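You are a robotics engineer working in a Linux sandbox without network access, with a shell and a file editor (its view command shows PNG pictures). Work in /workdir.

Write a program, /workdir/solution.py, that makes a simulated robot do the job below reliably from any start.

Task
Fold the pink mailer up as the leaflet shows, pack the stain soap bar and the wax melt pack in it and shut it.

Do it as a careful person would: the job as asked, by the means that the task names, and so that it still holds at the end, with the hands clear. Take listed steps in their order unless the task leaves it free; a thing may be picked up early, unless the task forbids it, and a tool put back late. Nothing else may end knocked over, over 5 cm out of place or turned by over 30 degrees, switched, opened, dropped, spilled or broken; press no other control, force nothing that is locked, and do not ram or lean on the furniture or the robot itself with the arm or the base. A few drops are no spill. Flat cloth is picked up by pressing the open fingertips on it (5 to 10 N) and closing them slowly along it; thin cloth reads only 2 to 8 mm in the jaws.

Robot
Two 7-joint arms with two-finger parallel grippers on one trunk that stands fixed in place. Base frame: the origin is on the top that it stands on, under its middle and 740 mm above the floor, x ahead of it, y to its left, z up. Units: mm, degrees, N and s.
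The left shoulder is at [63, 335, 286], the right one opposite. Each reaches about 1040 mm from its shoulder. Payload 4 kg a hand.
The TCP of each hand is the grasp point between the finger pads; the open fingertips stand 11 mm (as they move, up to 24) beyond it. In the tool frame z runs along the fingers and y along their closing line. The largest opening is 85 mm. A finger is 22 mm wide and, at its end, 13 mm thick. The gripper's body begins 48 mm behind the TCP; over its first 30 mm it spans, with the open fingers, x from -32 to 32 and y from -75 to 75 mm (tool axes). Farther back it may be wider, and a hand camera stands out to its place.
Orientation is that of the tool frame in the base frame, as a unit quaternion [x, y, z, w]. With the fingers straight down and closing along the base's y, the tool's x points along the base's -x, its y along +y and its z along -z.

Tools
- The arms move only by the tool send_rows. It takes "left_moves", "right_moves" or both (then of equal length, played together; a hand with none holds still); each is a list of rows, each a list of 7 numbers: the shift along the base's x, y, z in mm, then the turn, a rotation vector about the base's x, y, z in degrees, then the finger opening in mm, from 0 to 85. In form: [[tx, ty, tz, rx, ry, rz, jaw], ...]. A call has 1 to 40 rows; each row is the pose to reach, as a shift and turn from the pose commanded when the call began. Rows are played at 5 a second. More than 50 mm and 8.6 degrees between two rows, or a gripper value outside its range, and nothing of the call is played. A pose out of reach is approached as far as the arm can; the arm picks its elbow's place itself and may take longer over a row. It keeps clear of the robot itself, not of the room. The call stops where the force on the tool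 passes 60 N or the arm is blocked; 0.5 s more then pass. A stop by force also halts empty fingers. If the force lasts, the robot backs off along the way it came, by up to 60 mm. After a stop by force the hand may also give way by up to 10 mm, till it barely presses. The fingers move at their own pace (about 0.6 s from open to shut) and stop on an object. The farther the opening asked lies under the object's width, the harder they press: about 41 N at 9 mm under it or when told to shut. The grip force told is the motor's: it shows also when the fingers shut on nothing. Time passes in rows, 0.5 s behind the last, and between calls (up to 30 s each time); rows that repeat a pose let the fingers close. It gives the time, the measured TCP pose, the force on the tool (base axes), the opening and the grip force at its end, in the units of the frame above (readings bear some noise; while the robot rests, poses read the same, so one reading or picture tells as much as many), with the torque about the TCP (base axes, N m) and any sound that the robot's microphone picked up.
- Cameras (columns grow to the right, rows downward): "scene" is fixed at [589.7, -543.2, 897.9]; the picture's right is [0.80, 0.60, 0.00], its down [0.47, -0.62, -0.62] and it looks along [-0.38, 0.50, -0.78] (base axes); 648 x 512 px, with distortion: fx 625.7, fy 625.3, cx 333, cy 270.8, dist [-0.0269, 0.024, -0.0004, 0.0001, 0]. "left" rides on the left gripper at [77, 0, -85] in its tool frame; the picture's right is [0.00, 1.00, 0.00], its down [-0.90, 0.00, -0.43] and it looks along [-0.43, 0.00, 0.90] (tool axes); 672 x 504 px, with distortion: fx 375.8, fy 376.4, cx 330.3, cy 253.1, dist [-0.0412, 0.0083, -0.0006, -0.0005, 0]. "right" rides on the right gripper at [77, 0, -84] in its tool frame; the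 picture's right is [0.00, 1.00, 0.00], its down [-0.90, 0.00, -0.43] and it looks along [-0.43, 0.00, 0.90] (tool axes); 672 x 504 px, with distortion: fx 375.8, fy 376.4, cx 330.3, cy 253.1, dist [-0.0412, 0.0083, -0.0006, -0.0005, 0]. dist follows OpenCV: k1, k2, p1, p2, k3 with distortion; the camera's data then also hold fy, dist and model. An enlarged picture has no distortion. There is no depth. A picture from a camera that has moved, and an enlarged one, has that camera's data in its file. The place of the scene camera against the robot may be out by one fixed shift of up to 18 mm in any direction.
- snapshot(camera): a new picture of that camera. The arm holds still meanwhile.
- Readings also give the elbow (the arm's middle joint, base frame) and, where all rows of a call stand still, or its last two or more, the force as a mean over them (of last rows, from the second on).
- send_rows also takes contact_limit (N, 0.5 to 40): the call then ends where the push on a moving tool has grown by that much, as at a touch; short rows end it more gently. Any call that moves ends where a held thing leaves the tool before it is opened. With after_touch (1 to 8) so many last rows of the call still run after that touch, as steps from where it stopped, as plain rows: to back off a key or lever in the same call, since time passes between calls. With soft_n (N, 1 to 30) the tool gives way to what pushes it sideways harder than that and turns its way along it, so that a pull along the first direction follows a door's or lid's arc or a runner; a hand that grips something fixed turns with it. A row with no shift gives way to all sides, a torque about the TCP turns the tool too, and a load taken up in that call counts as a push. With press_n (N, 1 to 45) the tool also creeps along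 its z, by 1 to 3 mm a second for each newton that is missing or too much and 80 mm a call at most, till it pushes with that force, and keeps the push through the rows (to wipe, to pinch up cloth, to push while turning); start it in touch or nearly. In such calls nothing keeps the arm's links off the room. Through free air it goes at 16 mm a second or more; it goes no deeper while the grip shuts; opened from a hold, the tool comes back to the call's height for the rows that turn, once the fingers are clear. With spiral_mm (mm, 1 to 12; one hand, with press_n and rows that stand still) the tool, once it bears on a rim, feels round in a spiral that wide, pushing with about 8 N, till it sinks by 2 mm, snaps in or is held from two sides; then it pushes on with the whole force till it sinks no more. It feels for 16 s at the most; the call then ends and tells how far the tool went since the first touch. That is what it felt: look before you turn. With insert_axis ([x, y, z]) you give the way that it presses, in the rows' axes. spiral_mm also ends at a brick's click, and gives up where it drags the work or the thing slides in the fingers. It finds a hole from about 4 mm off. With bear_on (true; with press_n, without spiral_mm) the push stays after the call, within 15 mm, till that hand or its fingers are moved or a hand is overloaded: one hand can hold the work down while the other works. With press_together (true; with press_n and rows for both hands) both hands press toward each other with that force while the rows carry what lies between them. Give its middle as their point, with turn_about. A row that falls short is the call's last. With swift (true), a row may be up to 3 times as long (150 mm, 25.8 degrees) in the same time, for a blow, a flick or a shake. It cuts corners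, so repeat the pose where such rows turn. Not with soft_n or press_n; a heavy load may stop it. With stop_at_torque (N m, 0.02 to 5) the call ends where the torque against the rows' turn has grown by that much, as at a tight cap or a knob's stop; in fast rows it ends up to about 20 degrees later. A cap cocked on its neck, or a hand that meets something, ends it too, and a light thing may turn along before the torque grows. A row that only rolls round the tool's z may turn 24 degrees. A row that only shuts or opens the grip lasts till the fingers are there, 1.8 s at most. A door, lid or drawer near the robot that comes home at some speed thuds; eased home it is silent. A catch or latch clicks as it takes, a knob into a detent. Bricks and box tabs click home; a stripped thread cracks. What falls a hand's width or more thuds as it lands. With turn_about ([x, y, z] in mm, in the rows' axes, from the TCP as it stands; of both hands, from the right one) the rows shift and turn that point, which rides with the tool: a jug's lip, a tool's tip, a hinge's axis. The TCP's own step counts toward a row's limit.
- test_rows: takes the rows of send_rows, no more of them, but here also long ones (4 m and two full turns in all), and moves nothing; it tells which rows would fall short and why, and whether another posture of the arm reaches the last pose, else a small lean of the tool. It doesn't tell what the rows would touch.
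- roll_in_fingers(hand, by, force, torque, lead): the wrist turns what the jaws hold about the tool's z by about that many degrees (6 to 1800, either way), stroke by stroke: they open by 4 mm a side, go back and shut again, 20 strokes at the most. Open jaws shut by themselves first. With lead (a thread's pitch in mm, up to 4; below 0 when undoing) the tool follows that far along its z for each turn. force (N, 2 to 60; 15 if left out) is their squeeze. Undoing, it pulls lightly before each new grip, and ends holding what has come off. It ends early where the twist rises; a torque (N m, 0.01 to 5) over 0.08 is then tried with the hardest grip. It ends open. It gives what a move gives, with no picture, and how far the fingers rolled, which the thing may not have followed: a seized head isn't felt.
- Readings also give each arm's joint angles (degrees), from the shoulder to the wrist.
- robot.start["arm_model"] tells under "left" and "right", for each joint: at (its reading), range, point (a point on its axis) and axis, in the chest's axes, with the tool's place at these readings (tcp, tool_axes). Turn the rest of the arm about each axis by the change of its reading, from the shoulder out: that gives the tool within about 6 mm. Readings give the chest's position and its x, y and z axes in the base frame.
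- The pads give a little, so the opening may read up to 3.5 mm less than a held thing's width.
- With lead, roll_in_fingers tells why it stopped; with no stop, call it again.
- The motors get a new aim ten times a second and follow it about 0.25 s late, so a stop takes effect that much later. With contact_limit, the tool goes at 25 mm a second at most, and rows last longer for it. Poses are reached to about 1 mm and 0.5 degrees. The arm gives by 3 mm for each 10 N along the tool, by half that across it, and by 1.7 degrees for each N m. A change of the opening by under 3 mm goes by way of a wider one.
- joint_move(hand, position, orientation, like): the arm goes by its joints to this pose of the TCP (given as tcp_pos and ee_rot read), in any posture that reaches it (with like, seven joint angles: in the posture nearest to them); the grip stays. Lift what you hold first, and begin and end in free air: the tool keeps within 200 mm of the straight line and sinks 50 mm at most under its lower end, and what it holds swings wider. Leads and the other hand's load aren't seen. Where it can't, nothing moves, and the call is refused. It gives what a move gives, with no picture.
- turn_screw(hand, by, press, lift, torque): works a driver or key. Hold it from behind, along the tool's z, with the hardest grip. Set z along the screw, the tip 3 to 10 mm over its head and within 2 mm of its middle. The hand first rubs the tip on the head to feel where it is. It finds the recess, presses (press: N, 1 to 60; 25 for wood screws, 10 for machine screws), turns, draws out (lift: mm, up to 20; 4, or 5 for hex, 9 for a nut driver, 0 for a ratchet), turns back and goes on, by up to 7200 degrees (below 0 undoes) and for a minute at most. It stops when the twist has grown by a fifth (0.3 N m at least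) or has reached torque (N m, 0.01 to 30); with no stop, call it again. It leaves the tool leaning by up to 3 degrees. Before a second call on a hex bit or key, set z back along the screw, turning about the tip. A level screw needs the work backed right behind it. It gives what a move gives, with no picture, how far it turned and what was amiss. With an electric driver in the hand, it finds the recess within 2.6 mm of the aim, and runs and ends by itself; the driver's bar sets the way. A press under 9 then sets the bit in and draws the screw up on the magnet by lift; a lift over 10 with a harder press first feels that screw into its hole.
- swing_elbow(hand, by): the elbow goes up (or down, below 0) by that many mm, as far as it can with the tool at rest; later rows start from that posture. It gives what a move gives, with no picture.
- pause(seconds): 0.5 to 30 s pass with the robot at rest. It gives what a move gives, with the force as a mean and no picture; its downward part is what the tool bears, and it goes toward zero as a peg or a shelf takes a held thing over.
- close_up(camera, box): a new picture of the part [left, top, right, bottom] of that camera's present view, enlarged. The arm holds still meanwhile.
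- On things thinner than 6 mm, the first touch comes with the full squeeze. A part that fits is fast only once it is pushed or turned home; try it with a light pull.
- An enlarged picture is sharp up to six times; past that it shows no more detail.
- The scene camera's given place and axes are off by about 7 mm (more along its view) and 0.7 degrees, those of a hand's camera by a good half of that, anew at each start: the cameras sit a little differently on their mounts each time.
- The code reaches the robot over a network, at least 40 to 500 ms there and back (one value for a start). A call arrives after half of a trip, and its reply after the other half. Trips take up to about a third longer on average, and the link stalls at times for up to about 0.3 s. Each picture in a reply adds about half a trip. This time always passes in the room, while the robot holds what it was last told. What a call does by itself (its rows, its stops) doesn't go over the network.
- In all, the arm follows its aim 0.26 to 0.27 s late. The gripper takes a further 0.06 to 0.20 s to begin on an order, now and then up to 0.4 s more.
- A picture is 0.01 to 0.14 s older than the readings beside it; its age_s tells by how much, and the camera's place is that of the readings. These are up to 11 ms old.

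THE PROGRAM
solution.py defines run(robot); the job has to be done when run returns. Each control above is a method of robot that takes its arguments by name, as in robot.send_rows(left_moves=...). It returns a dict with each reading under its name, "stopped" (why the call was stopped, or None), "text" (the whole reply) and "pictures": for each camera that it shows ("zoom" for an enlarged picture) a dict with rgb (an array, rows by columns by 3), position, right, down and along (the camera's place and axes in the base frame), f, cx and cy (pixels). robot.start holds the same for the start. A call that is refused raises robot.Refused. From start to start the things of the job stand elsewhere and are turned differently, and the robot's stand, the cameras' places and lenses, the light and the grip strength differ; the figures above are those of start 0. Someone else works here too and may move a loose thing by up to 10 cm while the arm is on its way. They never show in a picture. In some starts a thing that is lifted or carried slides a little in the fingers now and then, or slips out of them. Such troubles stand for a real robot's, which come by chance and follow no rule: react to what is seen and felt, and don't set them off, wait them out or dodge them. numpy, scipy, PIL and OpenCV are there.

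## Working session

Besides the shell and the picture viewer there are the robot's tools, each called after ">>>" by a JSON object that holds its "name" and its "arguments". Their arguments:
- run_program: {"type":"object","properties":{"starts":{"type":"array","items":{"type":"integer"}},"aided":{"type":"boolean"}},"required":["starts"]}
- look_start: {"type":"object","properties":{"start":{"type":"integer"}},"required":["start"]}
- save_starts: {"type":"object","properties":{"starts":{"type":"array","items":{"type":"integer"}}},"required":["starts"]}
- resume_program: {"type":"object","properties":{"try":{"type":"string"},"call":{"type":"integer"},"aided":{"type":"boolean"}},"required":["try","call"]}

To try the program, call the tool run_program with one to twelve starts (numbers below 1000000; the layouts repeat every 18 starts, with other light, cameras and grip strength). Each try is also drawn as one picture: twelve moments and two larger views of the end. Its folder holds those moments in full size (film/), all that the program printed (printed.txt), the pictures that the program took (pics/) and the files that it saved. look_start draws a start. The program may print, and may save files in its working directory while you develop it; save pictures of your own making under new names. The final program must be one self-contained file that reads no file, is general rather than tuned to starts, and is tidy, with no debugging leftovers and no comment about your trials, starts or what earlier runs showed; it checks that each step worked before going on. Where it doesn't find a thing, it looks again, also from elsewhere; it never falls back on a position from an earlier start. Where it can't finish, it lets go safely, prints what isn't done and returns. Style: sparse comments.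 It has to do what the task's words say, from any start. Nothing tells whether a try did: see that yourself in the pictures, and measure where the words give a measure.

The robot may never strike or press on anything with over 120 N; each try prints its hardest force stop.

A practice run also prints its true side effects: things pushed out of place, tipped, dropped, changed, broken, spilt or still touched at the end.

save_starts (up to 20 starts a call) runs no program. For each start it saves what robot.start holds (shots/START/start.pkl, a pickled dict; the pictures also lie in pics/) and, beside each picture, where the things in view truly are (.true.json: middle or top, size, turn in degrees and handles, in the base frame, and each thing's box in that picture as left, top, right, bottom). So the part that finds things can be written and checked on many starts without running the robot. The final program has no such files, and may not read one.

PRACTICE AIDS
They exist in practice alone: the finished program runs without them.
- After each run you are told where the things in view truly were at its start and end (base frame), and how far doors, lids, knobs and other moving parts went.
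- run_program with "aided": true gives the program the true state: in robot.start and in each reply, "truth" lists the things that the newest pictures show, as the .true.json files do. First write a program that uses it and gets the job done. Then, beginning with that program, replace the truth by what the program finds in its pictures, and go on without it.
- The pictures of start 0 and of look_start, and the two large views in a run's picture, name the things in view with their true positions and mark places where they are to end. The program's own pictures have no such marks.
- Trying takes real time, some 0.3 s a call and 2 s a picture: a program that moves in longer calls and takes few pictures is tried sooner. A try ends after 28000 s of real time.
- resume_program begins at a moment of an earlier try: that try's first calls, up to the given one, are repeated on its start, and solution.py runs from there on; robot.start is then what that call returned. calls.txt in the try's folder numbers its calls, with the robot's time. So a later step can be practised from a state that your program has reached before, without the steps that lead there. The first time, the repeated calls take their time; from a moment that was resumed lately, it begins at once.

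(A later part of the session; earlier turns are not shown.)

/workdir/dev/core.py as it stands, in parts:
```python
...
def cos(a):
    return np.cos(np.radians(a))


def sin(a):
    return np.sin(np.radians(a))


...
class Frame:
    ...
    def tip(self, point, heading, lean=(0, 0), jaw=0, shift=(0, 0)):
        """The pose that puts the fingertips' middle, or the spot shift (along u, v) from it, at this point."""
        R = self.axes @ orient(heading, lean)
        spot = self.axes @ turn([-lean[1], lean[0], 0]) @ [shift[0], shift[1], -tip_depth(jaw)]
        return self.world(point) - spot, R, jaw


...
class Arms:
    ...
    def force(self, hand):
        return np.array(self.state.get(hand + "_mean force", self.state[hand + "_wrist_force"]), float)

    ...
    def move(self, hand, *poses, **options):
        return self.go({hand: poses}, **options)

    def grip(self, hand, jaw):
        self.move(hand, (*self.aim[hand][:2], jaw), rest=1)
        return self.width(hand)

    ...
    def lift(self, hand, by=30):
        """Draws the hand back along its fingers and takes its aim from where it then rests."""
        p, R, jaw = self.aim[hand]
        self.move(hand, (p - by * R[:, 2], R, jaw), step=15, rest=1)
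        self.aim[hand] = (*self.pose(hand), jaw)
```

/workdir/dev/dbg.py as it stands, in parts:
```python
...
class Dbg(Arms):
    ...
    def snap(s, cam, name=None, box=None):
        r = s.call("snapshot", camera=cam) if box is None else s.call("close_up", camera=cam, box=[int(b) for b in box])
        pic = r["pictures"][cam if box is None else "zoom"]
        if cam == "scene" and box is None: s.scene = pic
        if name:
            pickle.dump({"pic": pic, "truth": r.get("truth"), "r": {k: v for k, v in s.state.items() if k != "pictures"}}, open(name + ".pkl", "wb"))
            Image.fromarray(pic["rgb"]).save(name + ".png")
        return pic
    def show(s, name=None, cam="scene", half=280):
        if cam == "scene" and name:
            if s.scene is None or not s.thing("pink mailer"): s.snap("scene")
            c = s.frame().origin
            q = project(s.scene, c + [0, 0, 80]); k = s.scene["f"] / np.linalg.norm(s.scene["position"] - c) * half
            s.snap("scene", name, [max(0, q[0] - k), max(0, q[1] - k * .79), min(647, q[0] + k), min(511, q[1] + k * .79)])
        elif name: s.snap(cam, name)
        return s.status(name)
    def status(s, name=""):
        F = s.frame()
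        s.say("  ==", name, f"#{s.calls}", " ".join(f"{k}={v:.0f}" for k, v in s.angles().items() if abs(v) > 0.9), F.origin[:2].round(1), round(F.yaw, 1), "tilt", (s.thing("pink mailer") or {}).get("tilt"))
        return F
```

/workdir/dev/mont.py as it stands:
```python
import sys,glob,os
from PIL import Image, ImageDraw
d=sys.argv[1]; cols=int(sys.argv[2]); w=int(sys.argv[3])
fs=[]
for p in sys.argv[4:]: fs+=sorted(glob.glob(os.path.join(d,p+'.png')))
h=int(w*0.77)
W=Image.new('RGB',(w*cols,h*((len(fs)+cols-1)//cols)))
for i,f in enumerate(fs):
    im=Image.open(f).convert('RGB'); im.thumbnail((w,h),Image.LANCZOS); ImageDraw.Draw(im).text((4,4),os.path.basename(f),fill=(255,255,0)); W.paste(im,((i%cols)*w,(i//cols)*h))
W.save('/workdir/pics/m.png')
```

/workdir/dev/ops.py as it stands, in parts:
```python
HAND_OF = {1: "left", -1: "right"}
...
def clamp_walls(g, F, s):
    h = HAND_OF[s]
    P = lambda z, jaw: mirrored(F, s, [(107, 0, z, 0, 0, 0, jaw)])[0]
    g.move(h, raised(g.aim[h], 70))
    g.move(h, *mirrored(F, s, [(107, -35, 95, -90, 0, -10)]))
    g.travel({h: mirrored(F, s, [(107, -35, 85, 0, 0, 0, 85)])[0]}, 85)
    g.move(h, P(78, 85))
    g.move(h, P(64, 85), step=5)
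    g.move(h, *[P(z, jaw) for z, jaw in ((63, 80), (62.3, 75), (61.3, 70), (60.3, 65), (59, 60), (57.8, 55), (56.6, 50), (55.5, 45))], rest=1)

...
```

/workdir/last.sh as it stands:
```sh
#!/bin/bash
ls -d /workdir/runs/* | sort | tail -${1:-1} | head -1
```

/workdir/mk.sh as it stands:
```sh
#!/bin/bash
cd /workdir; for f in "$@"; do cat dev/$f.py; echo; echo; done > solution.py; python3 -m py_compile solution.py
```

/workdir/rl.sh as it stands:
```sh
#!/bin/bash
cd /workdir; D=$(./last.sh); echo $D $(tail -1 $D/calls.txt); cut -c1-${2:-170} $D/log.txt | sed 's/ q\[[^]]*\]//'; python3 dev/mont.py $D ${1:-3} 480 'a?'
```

>>> {"name": "resume_program", "arguments": {"try": "033_start10", "call": 79, "aided": true}}

```text
start 10: the program ran to its end; ended at 284 s after 78 calls; force stops 0; side effects: gift box left front ear is still touched; gift box left back ear is still touched; gift box right inner is still touched; picture: runs/043_start10/film.png
truly, at the start (base frame, mm): pink mailer middle [214.0, 93.0, 2.0], turned 112.0 degrees; stain soap bar middle [166.0, 394.0, 10.0], turned -157.0 degrees; pink mailer inside top [210.0, 92.0, 3.0], turned 112.0 degrees; wax melt pack middle [89.0, -202.0, 10.0], turned -3.0 degrees; pink mailer left front ear middle [343.0, 15.0, 2.0], turned to -0.0 degrees (shut 90.0, open 0.0); pink mailer front wall middle [298.0, 128.0, 2.0], turned to 0.0 degrees (shut 90.0, open 0.0); pink mailer left outer wall middle [264.0, -27.0, 2.0], turned to -0.0 degrees (shut 90.0, open 0.0); pink mailer left wall top middle [277.0, -59.0, 2.0], turned to 0.0 degrees (shut 90.0, open 0.0); pink mailer left inner wall middle [290.0, -91.0, 2.0], turned to 0.0 degrees (shut 90.0, open 0.0); pink mailer left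 back ear middle [178.0, -53.0, 2.0], turned to 0.0 degrees (shut 90.0, open 0.0); pink mailer right front ear middle [250.0, 239.0, 2.0], turned to -0.0 degrees (shut 90.0, open 0.0); pink mailer back wall middle [130.0, 59.0, 2.0], turned to -0.0 degrees (shut 90.0, open 0.0); pink mailer right outer wall middle [165.0, 213.0, 2.0], turned to -0.0 degrees (shut 90.0, open 0.0); pink mailer right wall top middle [151.0, 246.0, 2.0], turned to 0.0 degrees (shut 90.0, open 0.0); pink mailer left lid wing middle [90.0, -77.0, 2.0], turned to 0.0 degrees (shut 90.0, open 0.0)
truly, at the end (base frame, mm): pink mailer middle [282.0, 0.0, 2.0], turned 90.0 degrees; stain soap bar middle [166.0, 394.0, 10.0], turned -157.0 degrees; pink mailer inside top [278.0, 0.0, 3.0], turned 90.0 degrees; wax melt pack middle [89.0, -202.0, 10.0], turned -3.0 degrees; pink mailer right wall top middle [282.0, 97.0, 67.0], turned to 41.9 degrees (shut 90.0, open 0.0); pink mailer right inner wall middle [282.0, 80.0, 43.0], turned to 109.3 degrees (shut 90.0, open 0.0); pink mailer right outer wall middle [282.0, 99.0, 33.0], turned to 88.3 degrees (shut 90.0, open 0.0); pink mailer right front ear middle [318.0, 95.0, 35.0], turned to 89.2 degrees (shut 90.0, open 0.0); pink mailer left front ear middle [321.0, -106.0, 34.0], turned to 65.1 degrees (shut 90.0, open 0.0); pink mailer left back ear middle [245.0, -107.0, 33.0], turned to 64.9 degrees (shut 90.0, open 0.0); pink mailer left lid wing middle [220.0, -111.0, 122.0], turned to -1.4 degrees (shut 90.0, open 0.0); pink mailer left outer wall middle [283.0, -130.0, 2.0], turned to 0.5 degrees (shut 90.0, open 0.0); pink mailer right lid wing middle [220.0, 110.0, 123.0], turned to 0.5 degrees (shut 90.0, open 0.0); pink mailer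 left wall top middle [283.0, -165.0, 2.0], turned to -1.1 degrees (shut 90.0, open 0.0); pink mailer back wall middle [221.0, -1.0, 33.0], turned to 86.0 degrees (shut 90.0, open 0.0); pink mailer front wall middle [345.0, 0.0, 33.0], turned to 83.4 degrees (shut 90.0, open 0.0)
truly, parts that move: pink mailer left front ear turns from 90 (shut) to 0 (open) degrees: -0 at the start, -0 to 70 on the way, 65.1 at the end; pink mailer front wall turns from 90 (shut) to 0 (open) degrees: 0 at the start, 0 to 83.4 on the way, 83.4 at the end; pink mailer left outer wall turns from 90 (shut) to 0 (open) degrees: -0 at the start, -0 to 0.8 on the way, 0.5 at the end; pink mailer left wall top turns from 90 (shut) to 0 (open) degrees: 0 at the start, -1.2 to 0 on the way, -1.1 at the end; pink mailer left inner wall turns from 90 (shut) to 0 (open) degrees: 0 at the start, 0 to 1.1 on the way, 1 at the end; pink mailer left back ear turns from 90 (shut) to 0 (open) degrees: 0 at the start, 0 to 69.3 on the way, 64.9 at the end; pink mailer right front ear turns from 90 (shut) to 0 (open) degrees: -0 at the start, -0 to 90.7 on the way, 89.2 at the end; pink mailer back wall turns from 90 (shut) to 0 (open) degrees: -0 at the start, -0 to 86 on the way, 86 at the end
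```

```bash
cd /workdir && ./rl.sh 3 | sed -n '1p;22,200p'
```

```text
/workdir/runs/043_start10 157 283.9 s close_up
  ==  #20 ri=37 rt=52 ro=4 lfe=69 rbe=69 lbe=68 rfe=69 F=67 B=70 lt=-1 [283.2   0. ] 90.3 tilt 0
#21 t220 l tip[141,0,50] e[2.6,0.2,0.3] F[2.8,-0.3,2.2] w3.6 ri=16 rt=28 ro=48
#22 t222 r tip[-49,-6,19] e[1.1,0.2,-14.2] F[0.8,0.3,-0.3] w0.0 
  ==  #23 ri=15 rt=28 ro=48 lfe=69 rbe=70 rfe=69 lbe=68 F=67 B=70 lt=-1 [283.   -2.6] 90.0 tilt 0
#24 t224 r tip[-49,-6,89] e[-0.0,0.2,-0.1] F[-0.5,0.5,0.0] w0.0 
#25 t225 r tip[-107,-35,96] e[-0.1,-0.0,0.6] F[-0.3,0.1,-1.2] w0.0 
#26 t229 r tip[-108,-35,86] e[-1.0,0.4,0.7] F[-0.5,-0.2,0.1] w84.9 
#27 t230 r tip[-107,1,79] e[-0.4,0.9,0.9] F[0.5,-0.8,0.4] w84.9 
#28 t231 r tip[-108,1,66] e[-0.6,0.8,1.6] F[-0.7,0.6,2.4] w85.1 
#29 t234 r tip[-107,0,60] e[0.0,-0.2,4.2] F[-0.5,-0.2,9.3] w44.6 lbe=69 rfe=81 rbe=84 lw=-2
  == a0 #30 ri=15 rt=29 ro=47 lfe=70 lbe=69 rfe=81 rbe=84 lw=-2 lt=-1 li=1 [283.   -2.3] 90.0 tilt 0
  == a4 #31 ri=15 rt=29 ro=47 lfe=70 lbe=69 rfe=81 rbe=84 lw=-2 lt=-1 li=1 [283.   -2.3] 90.0 tilt 0
#32 t237 l tip[142,0,51] e[0.9,0.1,0.0] F[0.3,-0.1,0.0] w24.7 ri=25 rt=25 ro=38 rfe=78 rbe=82
#33 t240 l tip[201,1,58] e[0.7,0.5,0.4] F[-0.2,1.0,0.3] w0.0 ri=37 ro=23 rfe=70 rbe=76
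#34 t243 l tip[109,1,79] e[0.9,0.9,0.2] F[1.0,0.4,1.0] w0.0 ri=54 rt=36 ro=62 rbe=85 rfe=84
  ==  #35 ri=54 rt=36 lfe=70 lbe=69 ro=62 lw=-2 rfe=84 rbe=85 lt=-1 li=1 [283.   -2.3] 90.0 tilt 0
#36 t245 l tip[99,0,78] e[0.7,0.0,-0.2] F[-0.0,1.7,0.4] w0.0 ri=56 ro=68 L=5
  ==  #37 ri=56 rt=37 lfe=69 lbe=69 ro=68 lw=-2 rfe=85 rbe=86 lt=-1 L=5 [283.   -2.3] 90.0 tilt 0
#38 t247 l tip[96,0,74] e[0.5,0.1,-0.0] F[1.2,-0.7,0.7] w0.0 ri=61 rt=40
  ==  #39 ri=61 rt=40 lfe=69 lbe=68 ro=68 rfe=85 rbe=86 lw=-2 lt=-1 L=5 [283.   -2.3] 90.0 tilt 0
#40 t248 l tip[97,0,70] e[0.7,0.0,0.3] F[1.7,0.4,2.1] w0.0 ri=66 rt=41
  ==  #41 ri=66 rt=41 lfe=69 lbe=68 ro=67 rfe=85 rbe=86 lw=-2 lt=-1 L=5 [283.   -2.3] 90.0 tilt 0
#42 t250 l tip[97,0,67] e[0.9,0.2,0.8] F[0.4,-0.2,1.0] w0.0 ri=69 rt=45
  ==  #43 ri=69 rt=45 lfe=69 lbe=68 ro=66 rfe=85 rbe=86 lw=-2 lt=-1 L=5 [283.   -2.3] 90.0 tilt 0
#44 t251 l tip[97,0,66] e[0.6,-0.1,3.8] F[1.6,0.8,10.8] w0.0 
  ==  #45 ri=69 rt=46 lfe=69 lbe=68 ro=66 rfe=85 rbe=86 lw=-2 lt=-1 L=5 [283.   -2.3] 90.0 tilt 0
#46 t253 l tip[96,0,66] e[-0.4,0.1,7.6] F[1.8,2.3,21.3] w0.0 rt=46 rfe=87
  ==  #47 ri=69 rt=46 lfe=69 lbe=68 ro=67 rfe=87 rbe=86 lw=-2 lt=-1 L=5 [283.   -2.3] 90.0 tilt 0
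#48 t254 l tip[95,0,65] e[-1.2,-0.0,11.3] F[2.2,3.1,31.6] w0.0 
  ==  #49 ri=69 rt=47 lfe=69 lbe=68 ro=68 rfe=88 rbe=87 lw=-2 lt=-1 L=5 [283.   -2.3] 90.0 tilt 0
#50 t256 l tip[93,0,65] e[-2.7,-0.0,14.7] F[2.1,4.7,40.9] w0.0 rt=48 rfe=91
  ==  #51 ri=68 rt=48 lfe=69 lbe=68 ro=69 rfe=91 rbe=87 lw=-2 lt=-1 L=5 [283.   -2.3] 90.0 tilt 0
  == a5 #52 ri=68 rt=49 lfe=69 lbe=68 ro=69 rfe=90 rbe=87 lw=-2 lt=-1 L=5 [283.   -2.7] 90.0 tilt 0
#53 t261 l tip[190,1,75] e[-0.1,0.5,0.2] F[0.1,0.7,-0.2] w0.0 ri=31 rt=25 ro=29 rfe=75 rbe=78
  ==  #54 ri=31 lfe=69 lbe=68 rt=25 lw=-2 lt=-1 ro=29 rfe=75 rbe=78 li=1 [283.   -2.3] 90.0 tilt 0
  ==  #54 ri=31 lfe=69 lbe=68 rt=25 lw=-2 lt=-1 ro=29 rfe=75 rbe=78 li=1 [283.   -2.3] 90.0 tilt 0
#55 t262 l tip[158,1,86] e[0.0,0.5,0.9] F[0.6,-1.0,-0.3] w59.4 ri=54 rt=36 ro=41 rfe=78 rbe=81
#56 t264 l tip[129,0,81] e[0.8,-0.1,0.2] F[0.6,-1.5,1.1] w59.4 ri=60 rt=39 ro=57 rfe=83 rbe=85
#57 t265 l tip[91,0,75] e[0.3,-0.3,0.2] F[0.3,0.3,1.0] w54.7 ro=74 rfe=87 rbe=87
#58 t266 l tip[79,0,63] e[0.4,0.0,2.7] F[1.3,-0.6,8.9] w51.0 ri=62 rt=43 ro=85 rfe=89
  == a1 #59 ri=62 rt=43 ro=85 lfe=69 lbe=68 rfe=89 rbe=89 lw=-1 lt=-1 L=5 [283.   -2.3] 90.0 tilt 0
#61 t269 l tip[79,0,50] e[0.5,0.0,0.2] F[0.0,-0.2,1.4] w46.5 ri=74 rt=45 ro=87 rbe=89 lbe=67 B=86
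  ==  #62 ri=74 rt=45 ro=87 rfe=89 rbe=89 lfe=68 lbe=67 lw=-1 lt=-1 B=86 [283.   -2.3] 90.0 tilt 0
#63 t271 l tip[80,0,41] e[0.3,0.3,0.1] F[0.5,-0.5,1.6] w42.3 ri=82 rt=49
  ==  #64 ri=82 rt=49 ro=88 rbe=89 rfe=89 lfe=68 lbe=67 lw=-1 lt=-1 B=86 [283.   -2.3] 90.0 tilt 0
#65 t274 l tip[84,-1,35] e[0.4,-0.6,-0.1] F[0.1,-0.3,0.5] w36.1 ri=93
  ==  #66 ri=93 rt=48 ro=88 rfe=89 rbe=89 lfe=68 lbe=67 lw=-1 lt=-1 B=86 [283.   -2.5] 90.0 tilt 0
#67 t275 l tip[87,-1,32] e[0.1,-0.1,0.5] F[-0.1,-1.4,2.1] w27.0 ri=105 ro=89
  ==  #68 rt=48 ri=105 ro=89 rfe=89 rbe=89 lfe=67 lbe=67 lw=-1 lt=-1 B=86 [282.2  -2.5] 90.0 tilt 0
#69 t277 l tip[90,0,31] e[-0.1,-0.5,-0.2] F[-1.9,0.3,0.0] w20.8 rt=47 ri=114 lfe=67
  ==  #70 rt=47 ri=114 ro=89 rfe=89 rbe=89 lfe=67 lbe=66 lw=-1 lt=-1 B=86 [283.  -1.] 90.0 tilt 0
#71 t279 l tip[93,-1,30] e[-0.3,0.2,0.2] F[-1.1,-0.1,1.8] w13.9 ri=123
  ==  #72 rt=48 ri=123 ro=90 rfe=90 rbe=90 lfe=66 lbe=66 lw=-1 lt=-1 B=86 [282.2  -1.3] 90.0 tilt 0
#73 t280 l tip[94,0,30] e[0.4,0.6,0.1] F[-0.2,-0.1,0.2] w11.7 rt=51 lbe=65
  ==  #74 rt=52 ri=123 ro=90 rfe=90 rbe=90 lfe=65 lbe=65 lw=-1 lt=-1 B=86 [282.2  -0.8] 90.0 tilt 0
  == a2 #75 rt=52 ri=123 ro=90 rfe=90 rbe=90 lfe=65 lbe=65 lw=-1 lt=-1 B=86 [282.2  -0.8] 90.0 tilt 0
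#76 t283 l tip[93,0,32] e[0.3,0.5,0.3] F[-0.3,0.1,0.5] w40.7 rt=42 ri=109
  == a3 #77 rt=42 ri=109 ro=88 rfe=89 rbe=89 lfe=65 lbe=65 lw=-1 lt=-1 B=86 [282.2  -0.5] 90.0 tilt 0
  == a6 #78 rt=42 ri=109 ro=88 rbe=89 rfe=89 lfe=65 lbe=65 lw=-1 lt=-1 B=86 [282.2  -0.5] 90.0 tilt 0
```

```bash
cd /workdir
sed -n '97,101p' runs/043_start10/calls.txt
cat > dev/e25.py <<'EOF'
def run(robot):
    g = Dbg(robot); g.snap("scene")
    F = g.status()
    h, s = "left", 1
    Q = lambda u, z, lean=0, jaw=0: F.tip([s * u, 0, z], -90, (s * lean, 0), jaw)
    def st(): g.snap("scene"); return g.status()
    g.aim[h] = Q(162, 6)
    for u in (157, 153, 149, 145, 141):
        g.move(h, Q(u, 5), step=3, rest=1); st()
    g.show("a0", "left")
    for lean in (-8, -16, -24):
        g.move(h, Q(146, 5, lean), step=3, rest=1); st()
    g.show("a1", "left"); g.show("a2")
    g.move(h, Q(160, 6, 0), step=3, rest=1); st()
    g.move(h, *[Q(99 + 63 * cos(a), 2 + 63 * sin(a)) for a in (20, 35, 50)], step=10); st()
    g.grip(h, 30); st()
EOF
./mk.sh core dbg ops e25
```

```text
97 212.8 s send_rows
98 214.3 s send_rows
99 218.5 s send_rows
100 220.5 s send_rows
101 221.9 s send_rows
```

>>> {"name": "resume_program", "arguments": {"try": "043_start10", "call": 99, "aided": true}}

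```text
start 10: the program ran to its end; ended at 243 s after 26 calls; force stops 1, the hardest at 60 N; side effects: gift box is still touched; gift box right inner is still touched; picture: runs/044_start10/film.png
truly, at the start (base frame, mm): pink mailer middle [214.0, 93.0, 2.0], turned 112.0 degrees; stain soap bar middle [166.0, 394.0, 10.0], turned -157.0 degrees; pink mailer inside top [210.0, 92.0, 3.0], turned 112.0 degrees; wax melt pack middle [89.0, -202.0, 10.0], turned -3.0 degrees; pink mailer left front ear middle [343.0, 15.0, 2.0], turned to -0.0 degrees (shut 90.0, open 0.0); pink mailer front wall middle [298.0, 128.0, 2.0], turned to 0.0 degrees (shut 90.0, open 0.0); pink mailer left outer wall middle [264.0, -27.0, 2.0], turned to -0.0 degrees (shut 90.0, open 0.0); pink mailer left wall top middle [277.0, -59.0, 2.0], turned to 0.0 degrees (shut 90.0, open 0.0); pink mailer left inner wall middle [290.0, -91.0, 2.0], turned to 0.0 degrees (shut 90.0, open 0.0); pink mailer left back ear middle [178.0, -53.0, 2.0], turned to 0.0 degrees (shut 90.0, open 0.0); pink mailer right front ear middle [250.0, 239.0, 2.0], turned to -0.0 degrees (shut 90.0, open 0.0); pink mailer back wall middle [130.0, 59.0, 2.0], turned to -0.0 degrees (shut 90.0, open 0.0); pink mailer right outer wall middle [165.0, 213.0, 2.0], turned to -0.0 degrees (shut 90.0, open 0.0); pink mailer right wall top middle [151.0, 246.0, 2.0], turned to 0.0 degrees (shut 90.0, open 0.0); pink mailer left lid wing middle [90.0, -77.0, 2.0], turned to 0.0 degrees (shut 90.0, open 0.0)
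truly, at the end (base frame, mm): pink mailer middle [282.0, -5.0, 2.0], turned 90.0 degrees; stain soap bar middle [166.0, 394.0, 10.0], turned -157.0 degrees; pink mailer inside top [278.0, -5.0, 3.0], turned 90.0 degrees; wax melt pack middle [89.0, -202.0, 10.0], turned -3.0 degrees; pink mailer right inner wall middle [282.0, 153.0, 68.0], turned to 17.3 degrees (shut 90.0, open 0.0); pink mailer right wall top middle [282.0, 150.0, 33.0], turned to 43.6 degrees (shut 90.0, open 0.0); pink mailer right outer wall middle [282.0, 121.0, 16.0], turned to 26.9 degrees (shut 90.0, open 0.0); pink mailer right back ear middle [236.0, 99.0, 38.0], turned to 68.7 degrees (shut 90.0, open 0.0); pink mailer left front ear middle [331.0, -110.0, 39.0], turned to 68.4 degrees (shut 90.0, open 0.0); pink mailer right front ear middle [330.0, 99.0, 39.0], turned to 68.7 degrees (shut 90.0, open 0.0); pink mailer front wall middle [353.0, -5.0, 30.0], turned to 67.2 degrees (shut 90.0, open 0.0); pink mailer left back ear middle [236.0, -110.0, 38.0], turned to 67.3 degrees (shut 90.0, open 0.0); pink mailer left outer wall middle [283.0, -135.0, 2.0], turned to 0.5 degrees (shut 90.0, open 0.0); pink mailer back wall middle [212.0, -5.0, 31.0], turned to 70.0 degrees (shut 90.0, open 0.0); pink mailer right lid wing middle [189.0, 105.0, 118.0], turned to 0.5 degrees (shut 90.0, open 0.0); pink mailer left wall top middle [283.0, -170.0, 2.0], turned to -0.9 degrees (shut 90.0, open 0.0)
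truly, parts that move: pink mailer left front ear turns from 90 (shut) to 0 (open) degrees: -0 at the start, -0 to 68.8 on the way, 68.4 at the end; pink mailer front wall turns from 90 (shut) to 0 (open) degrees: 0 at the start, 0 to 69.5 on the way, 67.2 at the end; pink mailer left outer wall turns from 90 (shut) to 0 (open) degrees: -0 at the start, -0 to 0.5 on the way, 0.5 at the end; pink mailer left wall top turns from 90 (shut) to 0 (open) degrees: 0 at the start, -1.2 to 0 on the way, -0.9 at the end; pink mailer left inner wall turns from 90 (shut) to 0 (open) degrees: 0 at the start, 0 to 1.1 on the way, 1.1 at the end; pink mailer left back ear turns from 90 (shut) to 0 (open) degrees: 0 at the start, 0 to 67.7 on the way, 67.3 at the end; pink mailer right front ear turns from 90 (shut) to 0 (open) degrees: -0 at the start, -0 to 89.6 on the way, 68.7 at the end; pink mailer back wall turns from 90 (shut) to 0 (open) degrees: -0 at the start, -0 to 73.7 on the way, 70 at the end
```

```bash
cd /workdir && ./rl.sh 3
```

```text
/workdir/runs/044_start10 125 242.7 s snapshot
  ==  #1 ri=37 rt=52 ro=4 lfe=69 rbe=69 lbe=68 rfe=69 F=67 B=70 lt=-1 L=8 [283.2   0. ] 90.3 tilt 0
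#2 t220 l tip[164,0,5] e[6.5,-0.3,0.5] F[11.1,0.9,2.8] w4.7 ri=36 rt=56 ro=2 lfe=69 rbe=69 lbe=68 rfe=69 F=67 B=70 L=8
  ==  #3 ri=36 rt=56 ro=2 lfe=69 rbe=69 lbe=68 rfe=69 F=67 B=70 lt=-1 L=8 [283.2   0. ] 90.3 tilt 0
#4 t222 l tip[163,0,5] e[9.6,-0.4,0.2] F[14.0,1.3,2.9] w4.2 ri=28 rt=65
  ==  #5 ri=26 rt=66 ro=2 lfe=69 rbe=69 rfe=69 lbe=68 F=67 B=70 lt=-1 L=8 [283.2   0. ] 90.3 tilt 0
#6 t224 l tip[162,0,5] e[11.8,-0.3,-0.3] F[18.7,0.0,1.4] w2.5 ri=8 rt=84 ro=1
  ==  #7 ri=7 rt=85 lfe=69 rbe=69 rfe=69 lbe=68 F=67 B=70 lt=-1 L=8 [283.2   0. ] 90.3 tilt 0
#8 t225 l tip[161,0,4] e[13.9,0.2,-0.7] F[22.1,-1.3,1.5] w2.5 ri=-0 rt=93
  ==  #9 rt=94 lfe=69 rbe=69 rfe=69 lbe=68 F=67 B=70 lt=-1 L=8 [283.   -0.8] 90.3 tilt 0
#10 t227 l tip[162,-1,4] e[14.6,0.2,-0.5] F[-0.6,-0.6,0.9] w3.1 ri=12 rt=80
    ['stopped in row 3 (right hand): the force on the tool passed its limit at 60 N (the readings are from after the stop); the commanded pose is now the measured one']
  ==  #11 ri=13 rt=80 lfe=68 rbe=69 rfe=69 F=67 lbe=67 B=70 lt=-1 L=8 [283.   -5.6] 90.8 tilt 0
  == a0 #12 ri=13 rt=80 lfe=68 rbe=69 rfe=69 F=67 lbe=67 B=70 lt=-1 L=8 [283.   -5.6] 90.8 tilt 0
#13 t230 l tip[162,-1,5] e[3.4,0.9,-0.2] F[4.6,0.2,1.8] w3.5 ri=15 rt=84
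  ==  #14 ri=15 rt=84 rbe=69 rfe=69 F=67 lfe=68 lbe=67 B=70 lt=-1 [283.  -12.6] 90.8 tilt 0
#15 t232 l tip[162,-1,5] e[2.9,0.8,0.2] F[3.7,1.1,2.4] w3.5 ri=18 rt=89
  ==  #16 ri=18 rt=89 rbe=69 rfe=69 F=67 lfe=68 lbe=67 B=70 lt=-1 [283.  -13.2] 90.8 tilt 0
#17 t234 l tip[162,0,6] e[2.3,0.7,0.7] F[2.2,0.8,4.4] w3.3 ri=21 rt=94
  ==  #18 ri=21 rt=94 rbe=69 rfe=69 F=67 lfe=68 lbe=67 B=70 lt=-1 [283.  -13.4] 90.3 tilt 0
  == a1 #19 ri=21 rt=94 rbe=69 rfe=69 F=67 lfe=68 lbe=67 B=70 lt=-1 [283.  -13.4] 90.3 tilt 0
  == a2 #20 ri=21 rt=94 rbe=69 rfe=69 F=67 lfe=68 lbe=67 B=70 lt=-1 [283.  -13.4] 90.3 tilt 0
#21 t238 l tip[164,0,5] e[-1.4,0.1,-0.6] F[-3.3,0.3,0.6] w3.6 ri=31 rt=60
  ==  #22 ri=31 rt=59 lfe=68 rbe=69 rfe=69 F=67 lbe=67 B=70 [282.8  -5.6] 90.0 tilt 0
#23 t240 l tip[145,0,50] e[0.3,0.7,-0.6] F[1.0,0.1,-0.9] w3.2 ri=12 rt=35 ro=44
  ==  #24 ri=11 rt=35 ro=44 rbe=69 lfe=68 rfe=69 F=67 lbe=67 B=70 [282.2  -5. ] 90.0 tilt 0
#25 t242 l tip[145,0,51] e[0.2,0.5,0.3] F[0.1,-0.1,-0.3] w30.0 ri=17 rt=44 ro=27
  ==  #26 ri=17 rt=44 ro=27 rbe=69 lfe=68 rfe=69 F=67 lbe=67 B=70 [282.2  -5. ] 90.0 tilt 0
```

```bash
cd /workdir
cat >> dev/ops.py <<'EOF'

def crease_more(g, F, s):
    h = HAND_OF[s]
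    Q = lambda u, z, lean=0, jaw=0: F.tip([s * u, 0, z], -90, (s * lean, 0), jaw)
    g.move(h, Q(160, 6, -12), Q(159, 6, -22), step=3, rest=1); g.snap("scene"); g.status()
    g.move(h, Q(154, 5, -22), step=3, rest=1); g.snap("scene"); g.status()
    g.move(h, Q(151, 5, -22), step=3, rest=3); g.snap("scene"); g.status()
    g.move(h, Q(162, 6, -10), Q(162, 7, 0), step=5); g.snap("scene"); g.status()

def roll_side(g, F, s):
    h = HAND_OF[s]
    Q = lambda u, z, jaw: F.tip([s * u, 0, z], -90, (0, 0), jaw)
    g.move(h, *[Q(99 + 63 * cos(a), 2 + 63 * sin(a), 0) for a in (12, 20, 35, 50)], step=8); g.snap("scene"); g.status()
    g.grip(h, 25)
    g.move(h, Q(138, 135, 25))
    g.move(h, Q(225, 135, 60), Q(215, 85, 60), Q(158, 85, 60)); g.snap("scene"); g.status()
    g.move(h, Q(128, 81, 60))
    g.move(h, Q(91, 75, 55))
    g.move(h, Q(79, 60, 50))
    g.show("a1")
    for u, z, jaw in ((79, 50, 46), (80, 41, 42), (83, 35, 36), (87, 32, 28), (91, 31, 20), (94, 30, 14), (95, 30, 8)):
        g.move(h, Q(u, z, jaw), step=6, rest=1)
        g.snap("scene"); g.status()
        if g.force(h)[2] > 20: break
EOF
cat > dev/e25.py <<'EOF'
def run(robot):
    g = Dbg(robot); g.snap("scene")
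    F = g.status()
    g.aim["left"] = F.tip([162, 0, 6], -90)
    crease_more(g, F, 1)
    g.lift("right")
    g.snap("scene"); F = g.status()
    clamp_walls(g, F, -1)
    F = g.show("a0"); g.show("a4", "right")
    roll_side(g, F, 1)
    g.show("a2"); 
    g.grip("left", 40); g.show("a3", "left"); g.show("a6")
EOF
./mk.sh core dbg ops e25
```

```text
(no output)
```

>>> {"name": "resume_program", "arguments": {"try": "043_start10", "call": 99, "aided": true}}

```text
start 10: the program ran to its end; ended at 276 s after 47 calls; force stops 0; side effects: gift box right front ear is still touched; gift box left front ear is still touched; gift box right back ear is still touched; gift box left back ear is still touched; gift box right inner is still touched; picture: runs/045_start10/film.png
truly, at the start (base frame, mm): pink mailer middle [214.0, 93.0, 2.0], turned 112.0 degrees; stain soap bar middle [166.0, 394.0, 10.0], turned -157.0 degrees; pink mailer inside top [210.0, 92.0, 3.0], turned 112.0 degrees; wax melt pack middle [89.0, -202.0, 10.0], turned -3.0 degrees; pink mailer left front ear middle [343.0, 15.0, 2.0], turned to -0.0 degrees (shut 90.0, open 0.0); pink mailer front wall middle [298.0, 128.0, 2.0], turned to 0.0 degrees (shut 90.0, open 0.0); pink mailer left outer wall middle [264.0, -27.0, 2.0], turned to -0.0 degrees (shut 90.0, open 0.0); pink mailer left wall top middle [277.0, -59.0, 2.0], turned to 0.0 degrees (shut 90.0, open 0.0); pink mailer left inner wall middle [290.0, -91.0, 2.0], turned to 0.0 degrees (shut 90.0, open 0.0); pink mailer left back ear middle [178.0, -53.0, 2.0], turned to 0.0 degrees (shut 90.0, open 0.0); pink mailer right front ear middle [250.0, 239.0, 2.0], turned to -0.0 degrees (shut 90.0,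 open 0.0); pink mailer back wall middle [130.0, 59.0, 2.0], turned to -0.0 degrees (shut 90.0, open 0.0); pink mailer right outer wall middle [165.0, 213.0, 2.0], turned to -0.0 degrees (shut 90.0, open 0.0); pink mailer right wall top middle [151.0, 246.0, 2.0], turned to 0.0 degrees (shut 90.0, open 0.0); pink mailer left lid wing middle [90.0, -77.0, 2.0], turned to 0.0 degrees (shut 90.0, open 0.0)
truly, at the end (base frame, mm): pink mailer middle [284.0, -6.0, 2.0], turned 90.0 degrees; stain soap bar middle [166.0, 394.0, 10.0], turned -157.0 degrees; pink mailer inside top [280.0, -6.0, 3.0], turned 90.0 degrees; wax melt pack middle [89.0, -202.0, 10.0], turned -3.0 degrees; pink mailer right inner wall middle [284.0, 108.0, 57.0], turned to 50.9 degrees (shut 90.0, open 0.0); pink mailer right outer wall middle [284.0, 116.0, 22.0], turned to 39.8 degrees (shut 90.0, open 0.0); pink mailer right front ear middle [322.0, 78.0, 34.0], turned to 112.8 degrees (shut 90.0, open 0.0); pink mailer right back ear middle [246.0, 79.0, 34.0], turned to 111.9 degrees (shut 90.0, open 0.0); pink mailer right wall top middle [284.0, 139.0, 45.0], turned to 72.4 degrees (shut 90.0, open 0.0); pink mailer left front ear middle [321.0, -110.0, 34.0], turned to 71.9 degrees (shut 90.0, open 0.0); pink mailer left back ear middle [246.0, -110.0, 34.0], turned to 70.3 degrees (shut 90.0, open 0.0); pink mailer left lid wing middle [218.0, -117.0, 122.0], turned to -1.5 degrees (shut 90.0, open 0.0); pink mailer left outer wall middle [283.0, -136.0, 2.0], turned to 0.3 degrees (shut 90.0, open 0.0); pink mailer right lid wing middle [219.0, 104.0, 122.0], turned to 0.5 degrees (shut 90.0, open 0.0); pink mailer left wall top middle [283.0, -171.0, 2.0], turned to -1.1 degrees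 (shut 90.0, open 0.0); pink mailer front wall middle [346.0, -7.0, 33.0], turned to 84.2 degrees (shut 90.0, open 0.0)
truly, parts that move: pink mailer left front ear turns from 90 (shut) to 0 (open) degrees: -0 at the start, -0 to 73.1 on the way, 71.9 at the end; pink mailer front wall turns from 90 (shut) to 0 (open) degrees: 0 at the start, 0 to 86.2 on the way, 84.2 at the end; pink mailer left outer wall turns from 90 (shut) to 0 (open) degrees: -0 at the start, -0 to 0.8 on the way, 0.3 at the end; pink mailer left wall top turns from 90 (shut) to 0 (open) degrees: 0 at the start, -1.1 to 0 on the way, -1.1 at the end; pink mailer left inner wall turns from 90 (shut) to 0 (open) degrees: 0 at the start, 0 to 1 on the way, 1 at the end; pink mailer left back ear turns from 90 (shut) to 0 (open) degrees: 0 at the start, 0 to 71.6 on the way, 70.3 at the end; pink mailer right front ear turns from 90 (shut) to 0 (open) degrees: -0 at the start, -0 to 136.2 on the way, 112.8 at the end; pink mailer back wall turns from 90 (shut) to 0 (open) degrees: -0 at the start, -0 to 84 on the way, 84 at the end
```

```bash
cd /workdir && ./rl.sh 3
```

```text
/workdir/runs/045_start10 146 276.1 s close_up
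  ==  #1 ri=37 rt=52 ro=4 lfe=69 rbe=69 lbe=68 rfe=69 F=67 B=70 lt=-1 L=8 [283.2   0. ] 90.3 tilt 0
#2 t221 l tip[163,1,7] e[3.7,-0.3,1.5] F[6.6,0.0,4.1] w3.9 ri=31 rt=81 ro=2 rbe=69 lfe=69 rfe=69 lbe=68 F=67 B=70 L=8
  ==  #3 ri=31 rt=81 ro=2 rbe=69 lfe=69 rfe=69 lbe=68 F=67 B=70 lt=-1 [283.2   0. ] 90.0 tilt 0
#4 t222 l tip[163,1,6] e[8.4,-0.2,1.2] F[13.0,1.2,4.6] w3.9 rt=83
  ==  #5 ri=30 rt=84 ro=1 rbe=69 lfe=69 rfe=69 lbe=68 F=67 B=70 lt=-1 [283.2   0. ] 90.0 tilt 0
#6 t224 l tip[162,1,6] e[10.9,-0.3,0.7] F[15.8,2.1,4.3] w3.5 ri=26 rt=88 ro=1
  ==  #7 ri=26 rt=88 rbe=69 rfe=69 lfe=69 lbe=68 F=67 B=70 lt=-1 [283.2   0. ] 90.0 tilt 0
#8 t227 l tip[163,1,8] e[1.4,-0.1,1.2] F[2.6,1.5,1.8] w3.1 ri=21 rt=67 ro=3
  ==  #9 ri=21 rt=67 ro=3 lfe=69 rbe=69 rfe=69 lbe=68 F=67 B=70 lt=-1 L=8 [283.2   0. ] 90.0 tilt 0
#10 t228 r tip[-51,-6,18] e[-0.5,0.3,-14.6] F[0.9,-0.3,-0.9] w0.0 
  ==  #11 ri=22 rt=66 ro=3 lfe=69 lbe=68 rbe=69 rfe=69 F=67 B=70 lt=-1 [283.8  -2. ] 90.0 tilt 0
#12 t230 r tip[-51,-6,89] e[-0.2,0.4,1.1] F[0.6,-0.6,-0.8] w0.0 
#13 t232 r tip[-107,-34,97] e[-0.1,1.2,1.8] F[-0.5,-0.3,0.2] w0.0 
#14 t236 r tip[-106,-34,86] e[0.7,1.2,1.0] F[-0.2,-0.1,0.2] w84.9 
#15 t237 r tip[-106,0,79] e[0.7,0.5,1.0] F[-0.7,-0.5,-1.3] w84.9 
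#16 t238 r tip[-106,0,66] e[0.7,0.7,1.7] F[0.3,0.2,2.2] w85.1 
#17 t242 r tip[-106,0,60] e[1.1,0.6,4.2] F[-0.3,-0.8,7.9] w43.8 lw=-3 L=4
  == a0 #18 ri=22 rt=66 ro=3 lbe=68 lfe=69 rbe=69 rfe=69 lw=-3 lt=-1 li=1 L=4 [283.3  -1.7] 90.0 tilt 0
  == a4 #19 ri=22 rt=66 ro=3 lbe=68 lfe=69 rbe=69 rfe=69 lw=-3 lt=-1 li=1 L=4 [283.3  -1.7] 90.0 tilt 0
#20 t246 l tip[143,0,51] e[0.6,-0.1,0.6] F[1.9,0.5,1.0] w3.4 ri=10 rt=34 ro=46 lfe=73 lbe=72 rfe=80 rbe=80 B=83
  ==  #21 ri=10 rt=34 ro=46 lfe=73 lbe=71 rfe=80 rbe=80 lw=-2 lt=-1 li=1 [283.7  -4.3] 90.0 tilt 0
#22 t247 l tip[141,0,51] e[-0.9,-0.4,0.6] F[0.6,0.1,-0.0] w24.7 ri=22 rt=40 ro=33 rbe=75 rfe=74
#23 t249 l tip[140,0,136] e[-0.8,-0.8,1.0] F[0.4,1.1,0.2] w24.7 ri=24 rt=43 F=84
#24 t252 l tip[160,0,86] e[-0.1,-0.3,0.8] F[-0.4,0.4,0.5] w60.4 ri=41 rt=59 ro=24 rfe=69 rbe=70
  ==  #25 ri=40 lfe=72 lbe=71 rt=57 lw=-2 ro=24 rbe=70 rfe=69 lt=-1 li=1 [283.7  -4.3] 90.0 tilt 0
#26 t253 l tip[130,0,81] e[-0.5,-0.5,0.0] F[0.7,-0.6,0.1] w60.4 ri=31 rt=48
#27 t254 l tip[94,1,75] e[0.4,0.4,0.1] F[0.6,-0.1,0.2] w55.5 ri=43 rt=62
#28 t256 l tip[83,0,63] e[1.2,-0.1,2.8] F[3.0,1.2,9.0] w51.7 ri=52 rfe=72 ro=26 rt=71
  == a1 #29 ri=52 lfe=72 lbe=71 rbe=72 rfe=72 lw=-2 ro=26 rt=71 lt=-1 L=5 [283.7  -4.3] 90.0 tilt 0
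#30 t258 l tip[84,0,56] e[2.5,-0.3,5.1] F[7.5,0.7,12.8] w52.3 rbe=104 rfe=104 ro=39
  ==  #31 ri=51 rbe=113 rfe=113 lfe=72 lbe=71 ro=41 rt=72 lw=-1 lt=-1 B=84 [283.8  -4.3] 90.0 tilt 0
#32 t260 l tip[86,-1,45] e[1.7,-1.1,2.4] F[5.4,1.1,5.6] w49.5 ri=49 ro=48 rt=73 rfe=136 rbe=137 F=86
  ==  #33 ri=49 ro=48 rt=72 rfe=136 rbe=136 lfe=72 lbe=70 lw=-2 lt=-1 F=86 [283.8  -6.7] 90.0 tilt 0
#34 t261 l tip[89,-1,38] e[1.4,-1.3,1.5] F[3.9,-1.6,4.3] w44.2 
  ==  #35 ri=49 ro=48 rt=72 rfe=134 rbe=135 lfe=72 lbe=70 lw=-2 lt=-1 F=86 [283.8  -6.7] 90.0 tilt 0
#36 t263 l tip[92,-1,35] e[0.2,-1.1,1.4] F[2.5,-0.2,4.1] w44.2 ro=46 rfe=121 rbe=121
  ==  #37 ri=49 ro=46 rfe=120 rbe=120 rt=72 lfe=72 lbe=70 lw=-2 lt=-1 F=85 [283.8  -6.7] 90.0 tilt 0
#38 t265 l tip[95,-1,35] e[-1.4,-1.2,1.6] F[0.0,-0.6,3.4] w44.0 ro=44 rfe=113 rbe=112 F=84
  ==  #39 ri=49 ro=44 rfe=113 rbe=112 rt=72 lfe=72 lbe=70 lw=-2 lt=-1 F=84 [283.8  -6.7] 90.0 tilt 0
#40 t266 l tip[96,-1,35] e[-3.0,-1.3,2.2] F[-1.4,0.5,4.9] w44.5 
  ==  #41 ri=50 ro=42 rfe=112 rbe=111 rt=72 lfe=72 lbe=70 lw=-2 lt=-1 F=84 [283.8  -6.7] 90.0 tilt 0
#42 t268 l tip[96,-1,35] e[-3.4,-1.1,2.4] F[-2.9,0.3,5.6] w44.5 ro=42 rfe=112
  ==  #43 ri=50 ro=42 rfe=112 rbe=111 rt=72 lfe=72 lbe=70 lw=-2 lt=-1 F=84 [283.8  -6.7] 90.0 tilt 0
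  == a2 #44 ri=50 ro=42 rfe=112 rbe=111 rt=72 lfe=72 lbe=70 lw=-2 lt=-1 F=84 [283.8  -6.7] 90.0 tilt 0
#45 t275 l tip[96,-1,37] e[-3.5,-1.2,3.8] F[0.4,0.2,3.1] w46.5 ri=51 ro=40
  == a3 #46 ri=51 ro=40 rfe=113 rbe=112 rt=72 lfe=72 lbe=70 lw=-2 lt=-1 F=84 [283.8  -6.5] 90.0 tilt 0
  == a6 #47 ri=51 ro=40 rfe=113 rbe=112 rt=72 lfe=72 lbe=70 lw=-2 lt=-1 F=84 [283.8  -6.5] 90.0 tilt 0
```

```bash
cd /workdir
cat >> dev/ops.py <<'EOF'

def crease_more(g, F, s):
    h = HAND_OF[s]
    Q = lambda u, z, lean=0, jaw=0: F.tip([s * u, 0, z], -90, (s * lean, 0), jaw)
    g.move(h, Q(160, 6, -14), Q(158, 6, -30), step=3, rest=2); g.snap("scene"); g.status()
    g.move(h, Q(162, 6, -14), Q(162, 7, 0), step=5)

def roll_side(g, F, s):
    h = HAND_OF[s]
    Q = lambda u, z, jaw: F.tip([s * u, 0, z], -90, (0, 0), jaw)
    O = lambda u, z, jaw, lean: F.tip([s * u, 0, z], -90, (s * lean, -lean / 4), jaw, (s * jaw / 2, 0))
    def st(): g.snap("scene"); g.status()
    g.move(h, *[Q(99 + 63 * cos(a), 2 + 63 * sin(a), 0) for a in (12, 20, 35, 50, 70, 88)], step=8); st()
    g.move(h, Q(104, 66, 25), rest=1)
    g.move(h, Q(112, 100, 30), Q(125, 145, 30)); st()
    g.move(h, O(240, 120, 55, 20), O(235, 44, 55, 35)); st()
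    g.move(h, O(170, 42, 55, 35), step=15); st()
    g.move(h, O(137, 42, 55, 35), step=10); st()
    g.move(h, O(124, 49, 55, 35), O(111, 54, 55, 35), O(101, 55, 55, 35), step=10); g.show("a1")
    for z, jaw, lean in ((55, 50, 20), (55, 48, 10), (52, 46, 0), (42, 42, 0), (35, 34, 0), (32, 26, 0), (31, 19, 0), (30, 14, 0), (30, 11, 0), (30, 7, 0)):
        g.move(h, O(100.5, z, jaw, lean), step=6, rest=1); st()
        if g.force(h)[2] > 20: break
EOF
sed -i 's/((63, 80), (62.3, 75), (61.3, 70), (60.3, 65), (59, 60), (57.8, 55), (56.6, 50), (55.5, 45))/((63, 80), (62, 75), (60.8, 70), (59.5, 65), (58, 60), (56.5, 55), (55.2, 50), (54, 45))/' dev/ops.py
./mk.sh core dbg ops e25
```

```text
(no output)
```

>>> {"name": "resume_program", "arguments": {"try": "043_start10", "call": 99, "aided": true}}

```text
start 10: the program ran to its end; ended at 279 s after 51 calls; force stops 0; side effects: gift box left front ear is still touched; gift box left dust is still touched; gift box left back ear is still touched; gift box right inner is still touched; picture: runs/046_start10/film.png
truly, at the start (base frame, mm): pink mailer middle [214.0, 93.0, 2.0], turned 112.0 degrees; stain soap bar middle [166.0, 394.0, 10.0], turned -157.0 degrees; pink mailer inside top [210.0, 92.0, 3.0], turned 112.0 degrees; wax melt pack middle [89.0, -202.0, 10.0], turned -3.0 degrees; pink mailer left front ear middle [343.0, 15.0, 2.0], turned to -0.0 degrees (shut 90.0, open 0.0); pink mailer front wall middle [298.0, 128.0, 2.0], turned to 0.0 degrees (shut 90.0, open 0.0); pink mailer left outer wall middle [264.0, -27.0, 2.0], turned to -0.0 degrees (shut 90.0, open 0.0); pink mailer left wall top middle [277.0, -59.0, 2.0], turned to 0.0 degrees (shut 90.0, open 0.0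); pink mailer left inner wall middle [290.0, -91.0, 2.0], turned to 0.0 degrees (shut 90.0, open 0.0); pink mailer left back ear middle [178.0, -53.0, 2.0], turned to 0.0 degrees (shut 90.0, open 0.0); pink mailer right front ear middle [250.0, 239.0, 2.0], turned to -0.0 degrees (shut 90.0, open 0.0); pink mailer back wall middle [130.0, 59.0, 2.0], turned to -0.0 degrees (shut 90.0, open 0.0); pink mailer right outer wall middle [165.0, 213.0, 2.0], turned to -0.0 degrees (shut 90.0, open 0.0); pink mailer right wall top middle [151.0, 246.0, 2.0], turned to 0.0 degrees (shut 90.0, open 0.0); pink mailer left lid wing middle [90.0, -77.0, 2.0], turned to 0.0 degrees (shut 90.0, open 0.0)
truly, at the end (base frame, mm): pink mailer middle [283.0, 1.0, 2.0], turned 90.0 degrees; stain soap bar middle [166.0, 394.0, 10.0], turned -157.0 degrees; pink mailer inside top [279.0, 1.0, 3.0], turned 90.0 degrees; wax melt pack middle [89.0, -202.0, 10.0], turned -3.0 degrees; pink mailer right wall top middle [284.0, 97.0, 65.0], turned to 86.4 degrees (shut 90.0, open 0.0); pink mailer right outer wall middle [284.0, 100.0, 33.0], turned to 88.3 degrees (shut 90.0, open 0.0); pink mailer right inner wall middle [284.0, 78.0, 39.0], turned to 64.3 degrees (shut 90.0, open 0.0); pink mailer right front ear middle [317.0, 96.0, 32.0], turned to 89.4 degrees (shut 90.0, open 0.0); pink mailer left front ear middle [319.0, -106.0, 32.0], turned to 63.4 degrees (shut 90.0, open 0.0); pink mailer left back ear middle [245.0, -107.0, 33.0], turned to 61.5 degrees (shut 90.0, open 0.0); pink mailer left lid wing middle [222.0, -109.0, 123.0], turned to -1.5 degrees (shut 90.0, open 0.0); pink mailer left outer wall middle [282.0, -129.0, 2.0], turned to 0.5 degrees (shut 90.0, open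 0.0); pink mailer right lid wing middle [224.0, 111.0, 123.0], turned to 0.5 degrees (shut 90.0, open 0.0); pink mailer left wall top middle [282.0, -164.0, 2.0], turned to -1.1 degrees (shut 90.0, open 0.0); pink mailer front wall middle [343.0, 0.0, 33.0], turned to 88.8 degrees (shut 90.0, open 0.0); pink mailer back wall middle [223.0, 1.0, 33.0], turned to 87.0 degrees (shut 90.0, open 0.0)
truly, parts that move: pink mailer left front ear turns from 90 (shut) to 0 (open) degrees: -0 at the start, -0 to 71.5 on the way, 63.4 at the end; pink mailer front wall turns from 90 (shut) to 0 (open) degrees: 0 at the start, 0 to 88.8 on the way, 88.8 at the end; pink mailer left outer wall turns from 90 (shut) to 0 (open) degrees: -0 at the start, -0 to 0.9 on the way, 0.5 at the end; pink mailer left wall top turns from 90 (shut) to 0 (open) degrees: 0 at the start, -1.1 to 0 on the way, -1.1 at the end; pink mailer left inner wall turns from 90 (shut) to 0 (open) degrees: 0 at the start, 0 to 1 on the way, 1 at the end; pink mailer left back ear turns from 90 (shut) to 0 (open) degrees: 0 at the start, 0 to 69.3 on the way, 61.5 at the end; pink mailer right front ear turns from 90 (shut) to 0 (open) degrees: -0 at the start, -0 to 89.5 on the way, 89.4 at the end; pink mailer back wall turns from 90 (shut) to 0 (open) degrees: -0 at the start, -0 to 87 on the way, 87 at the end
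```

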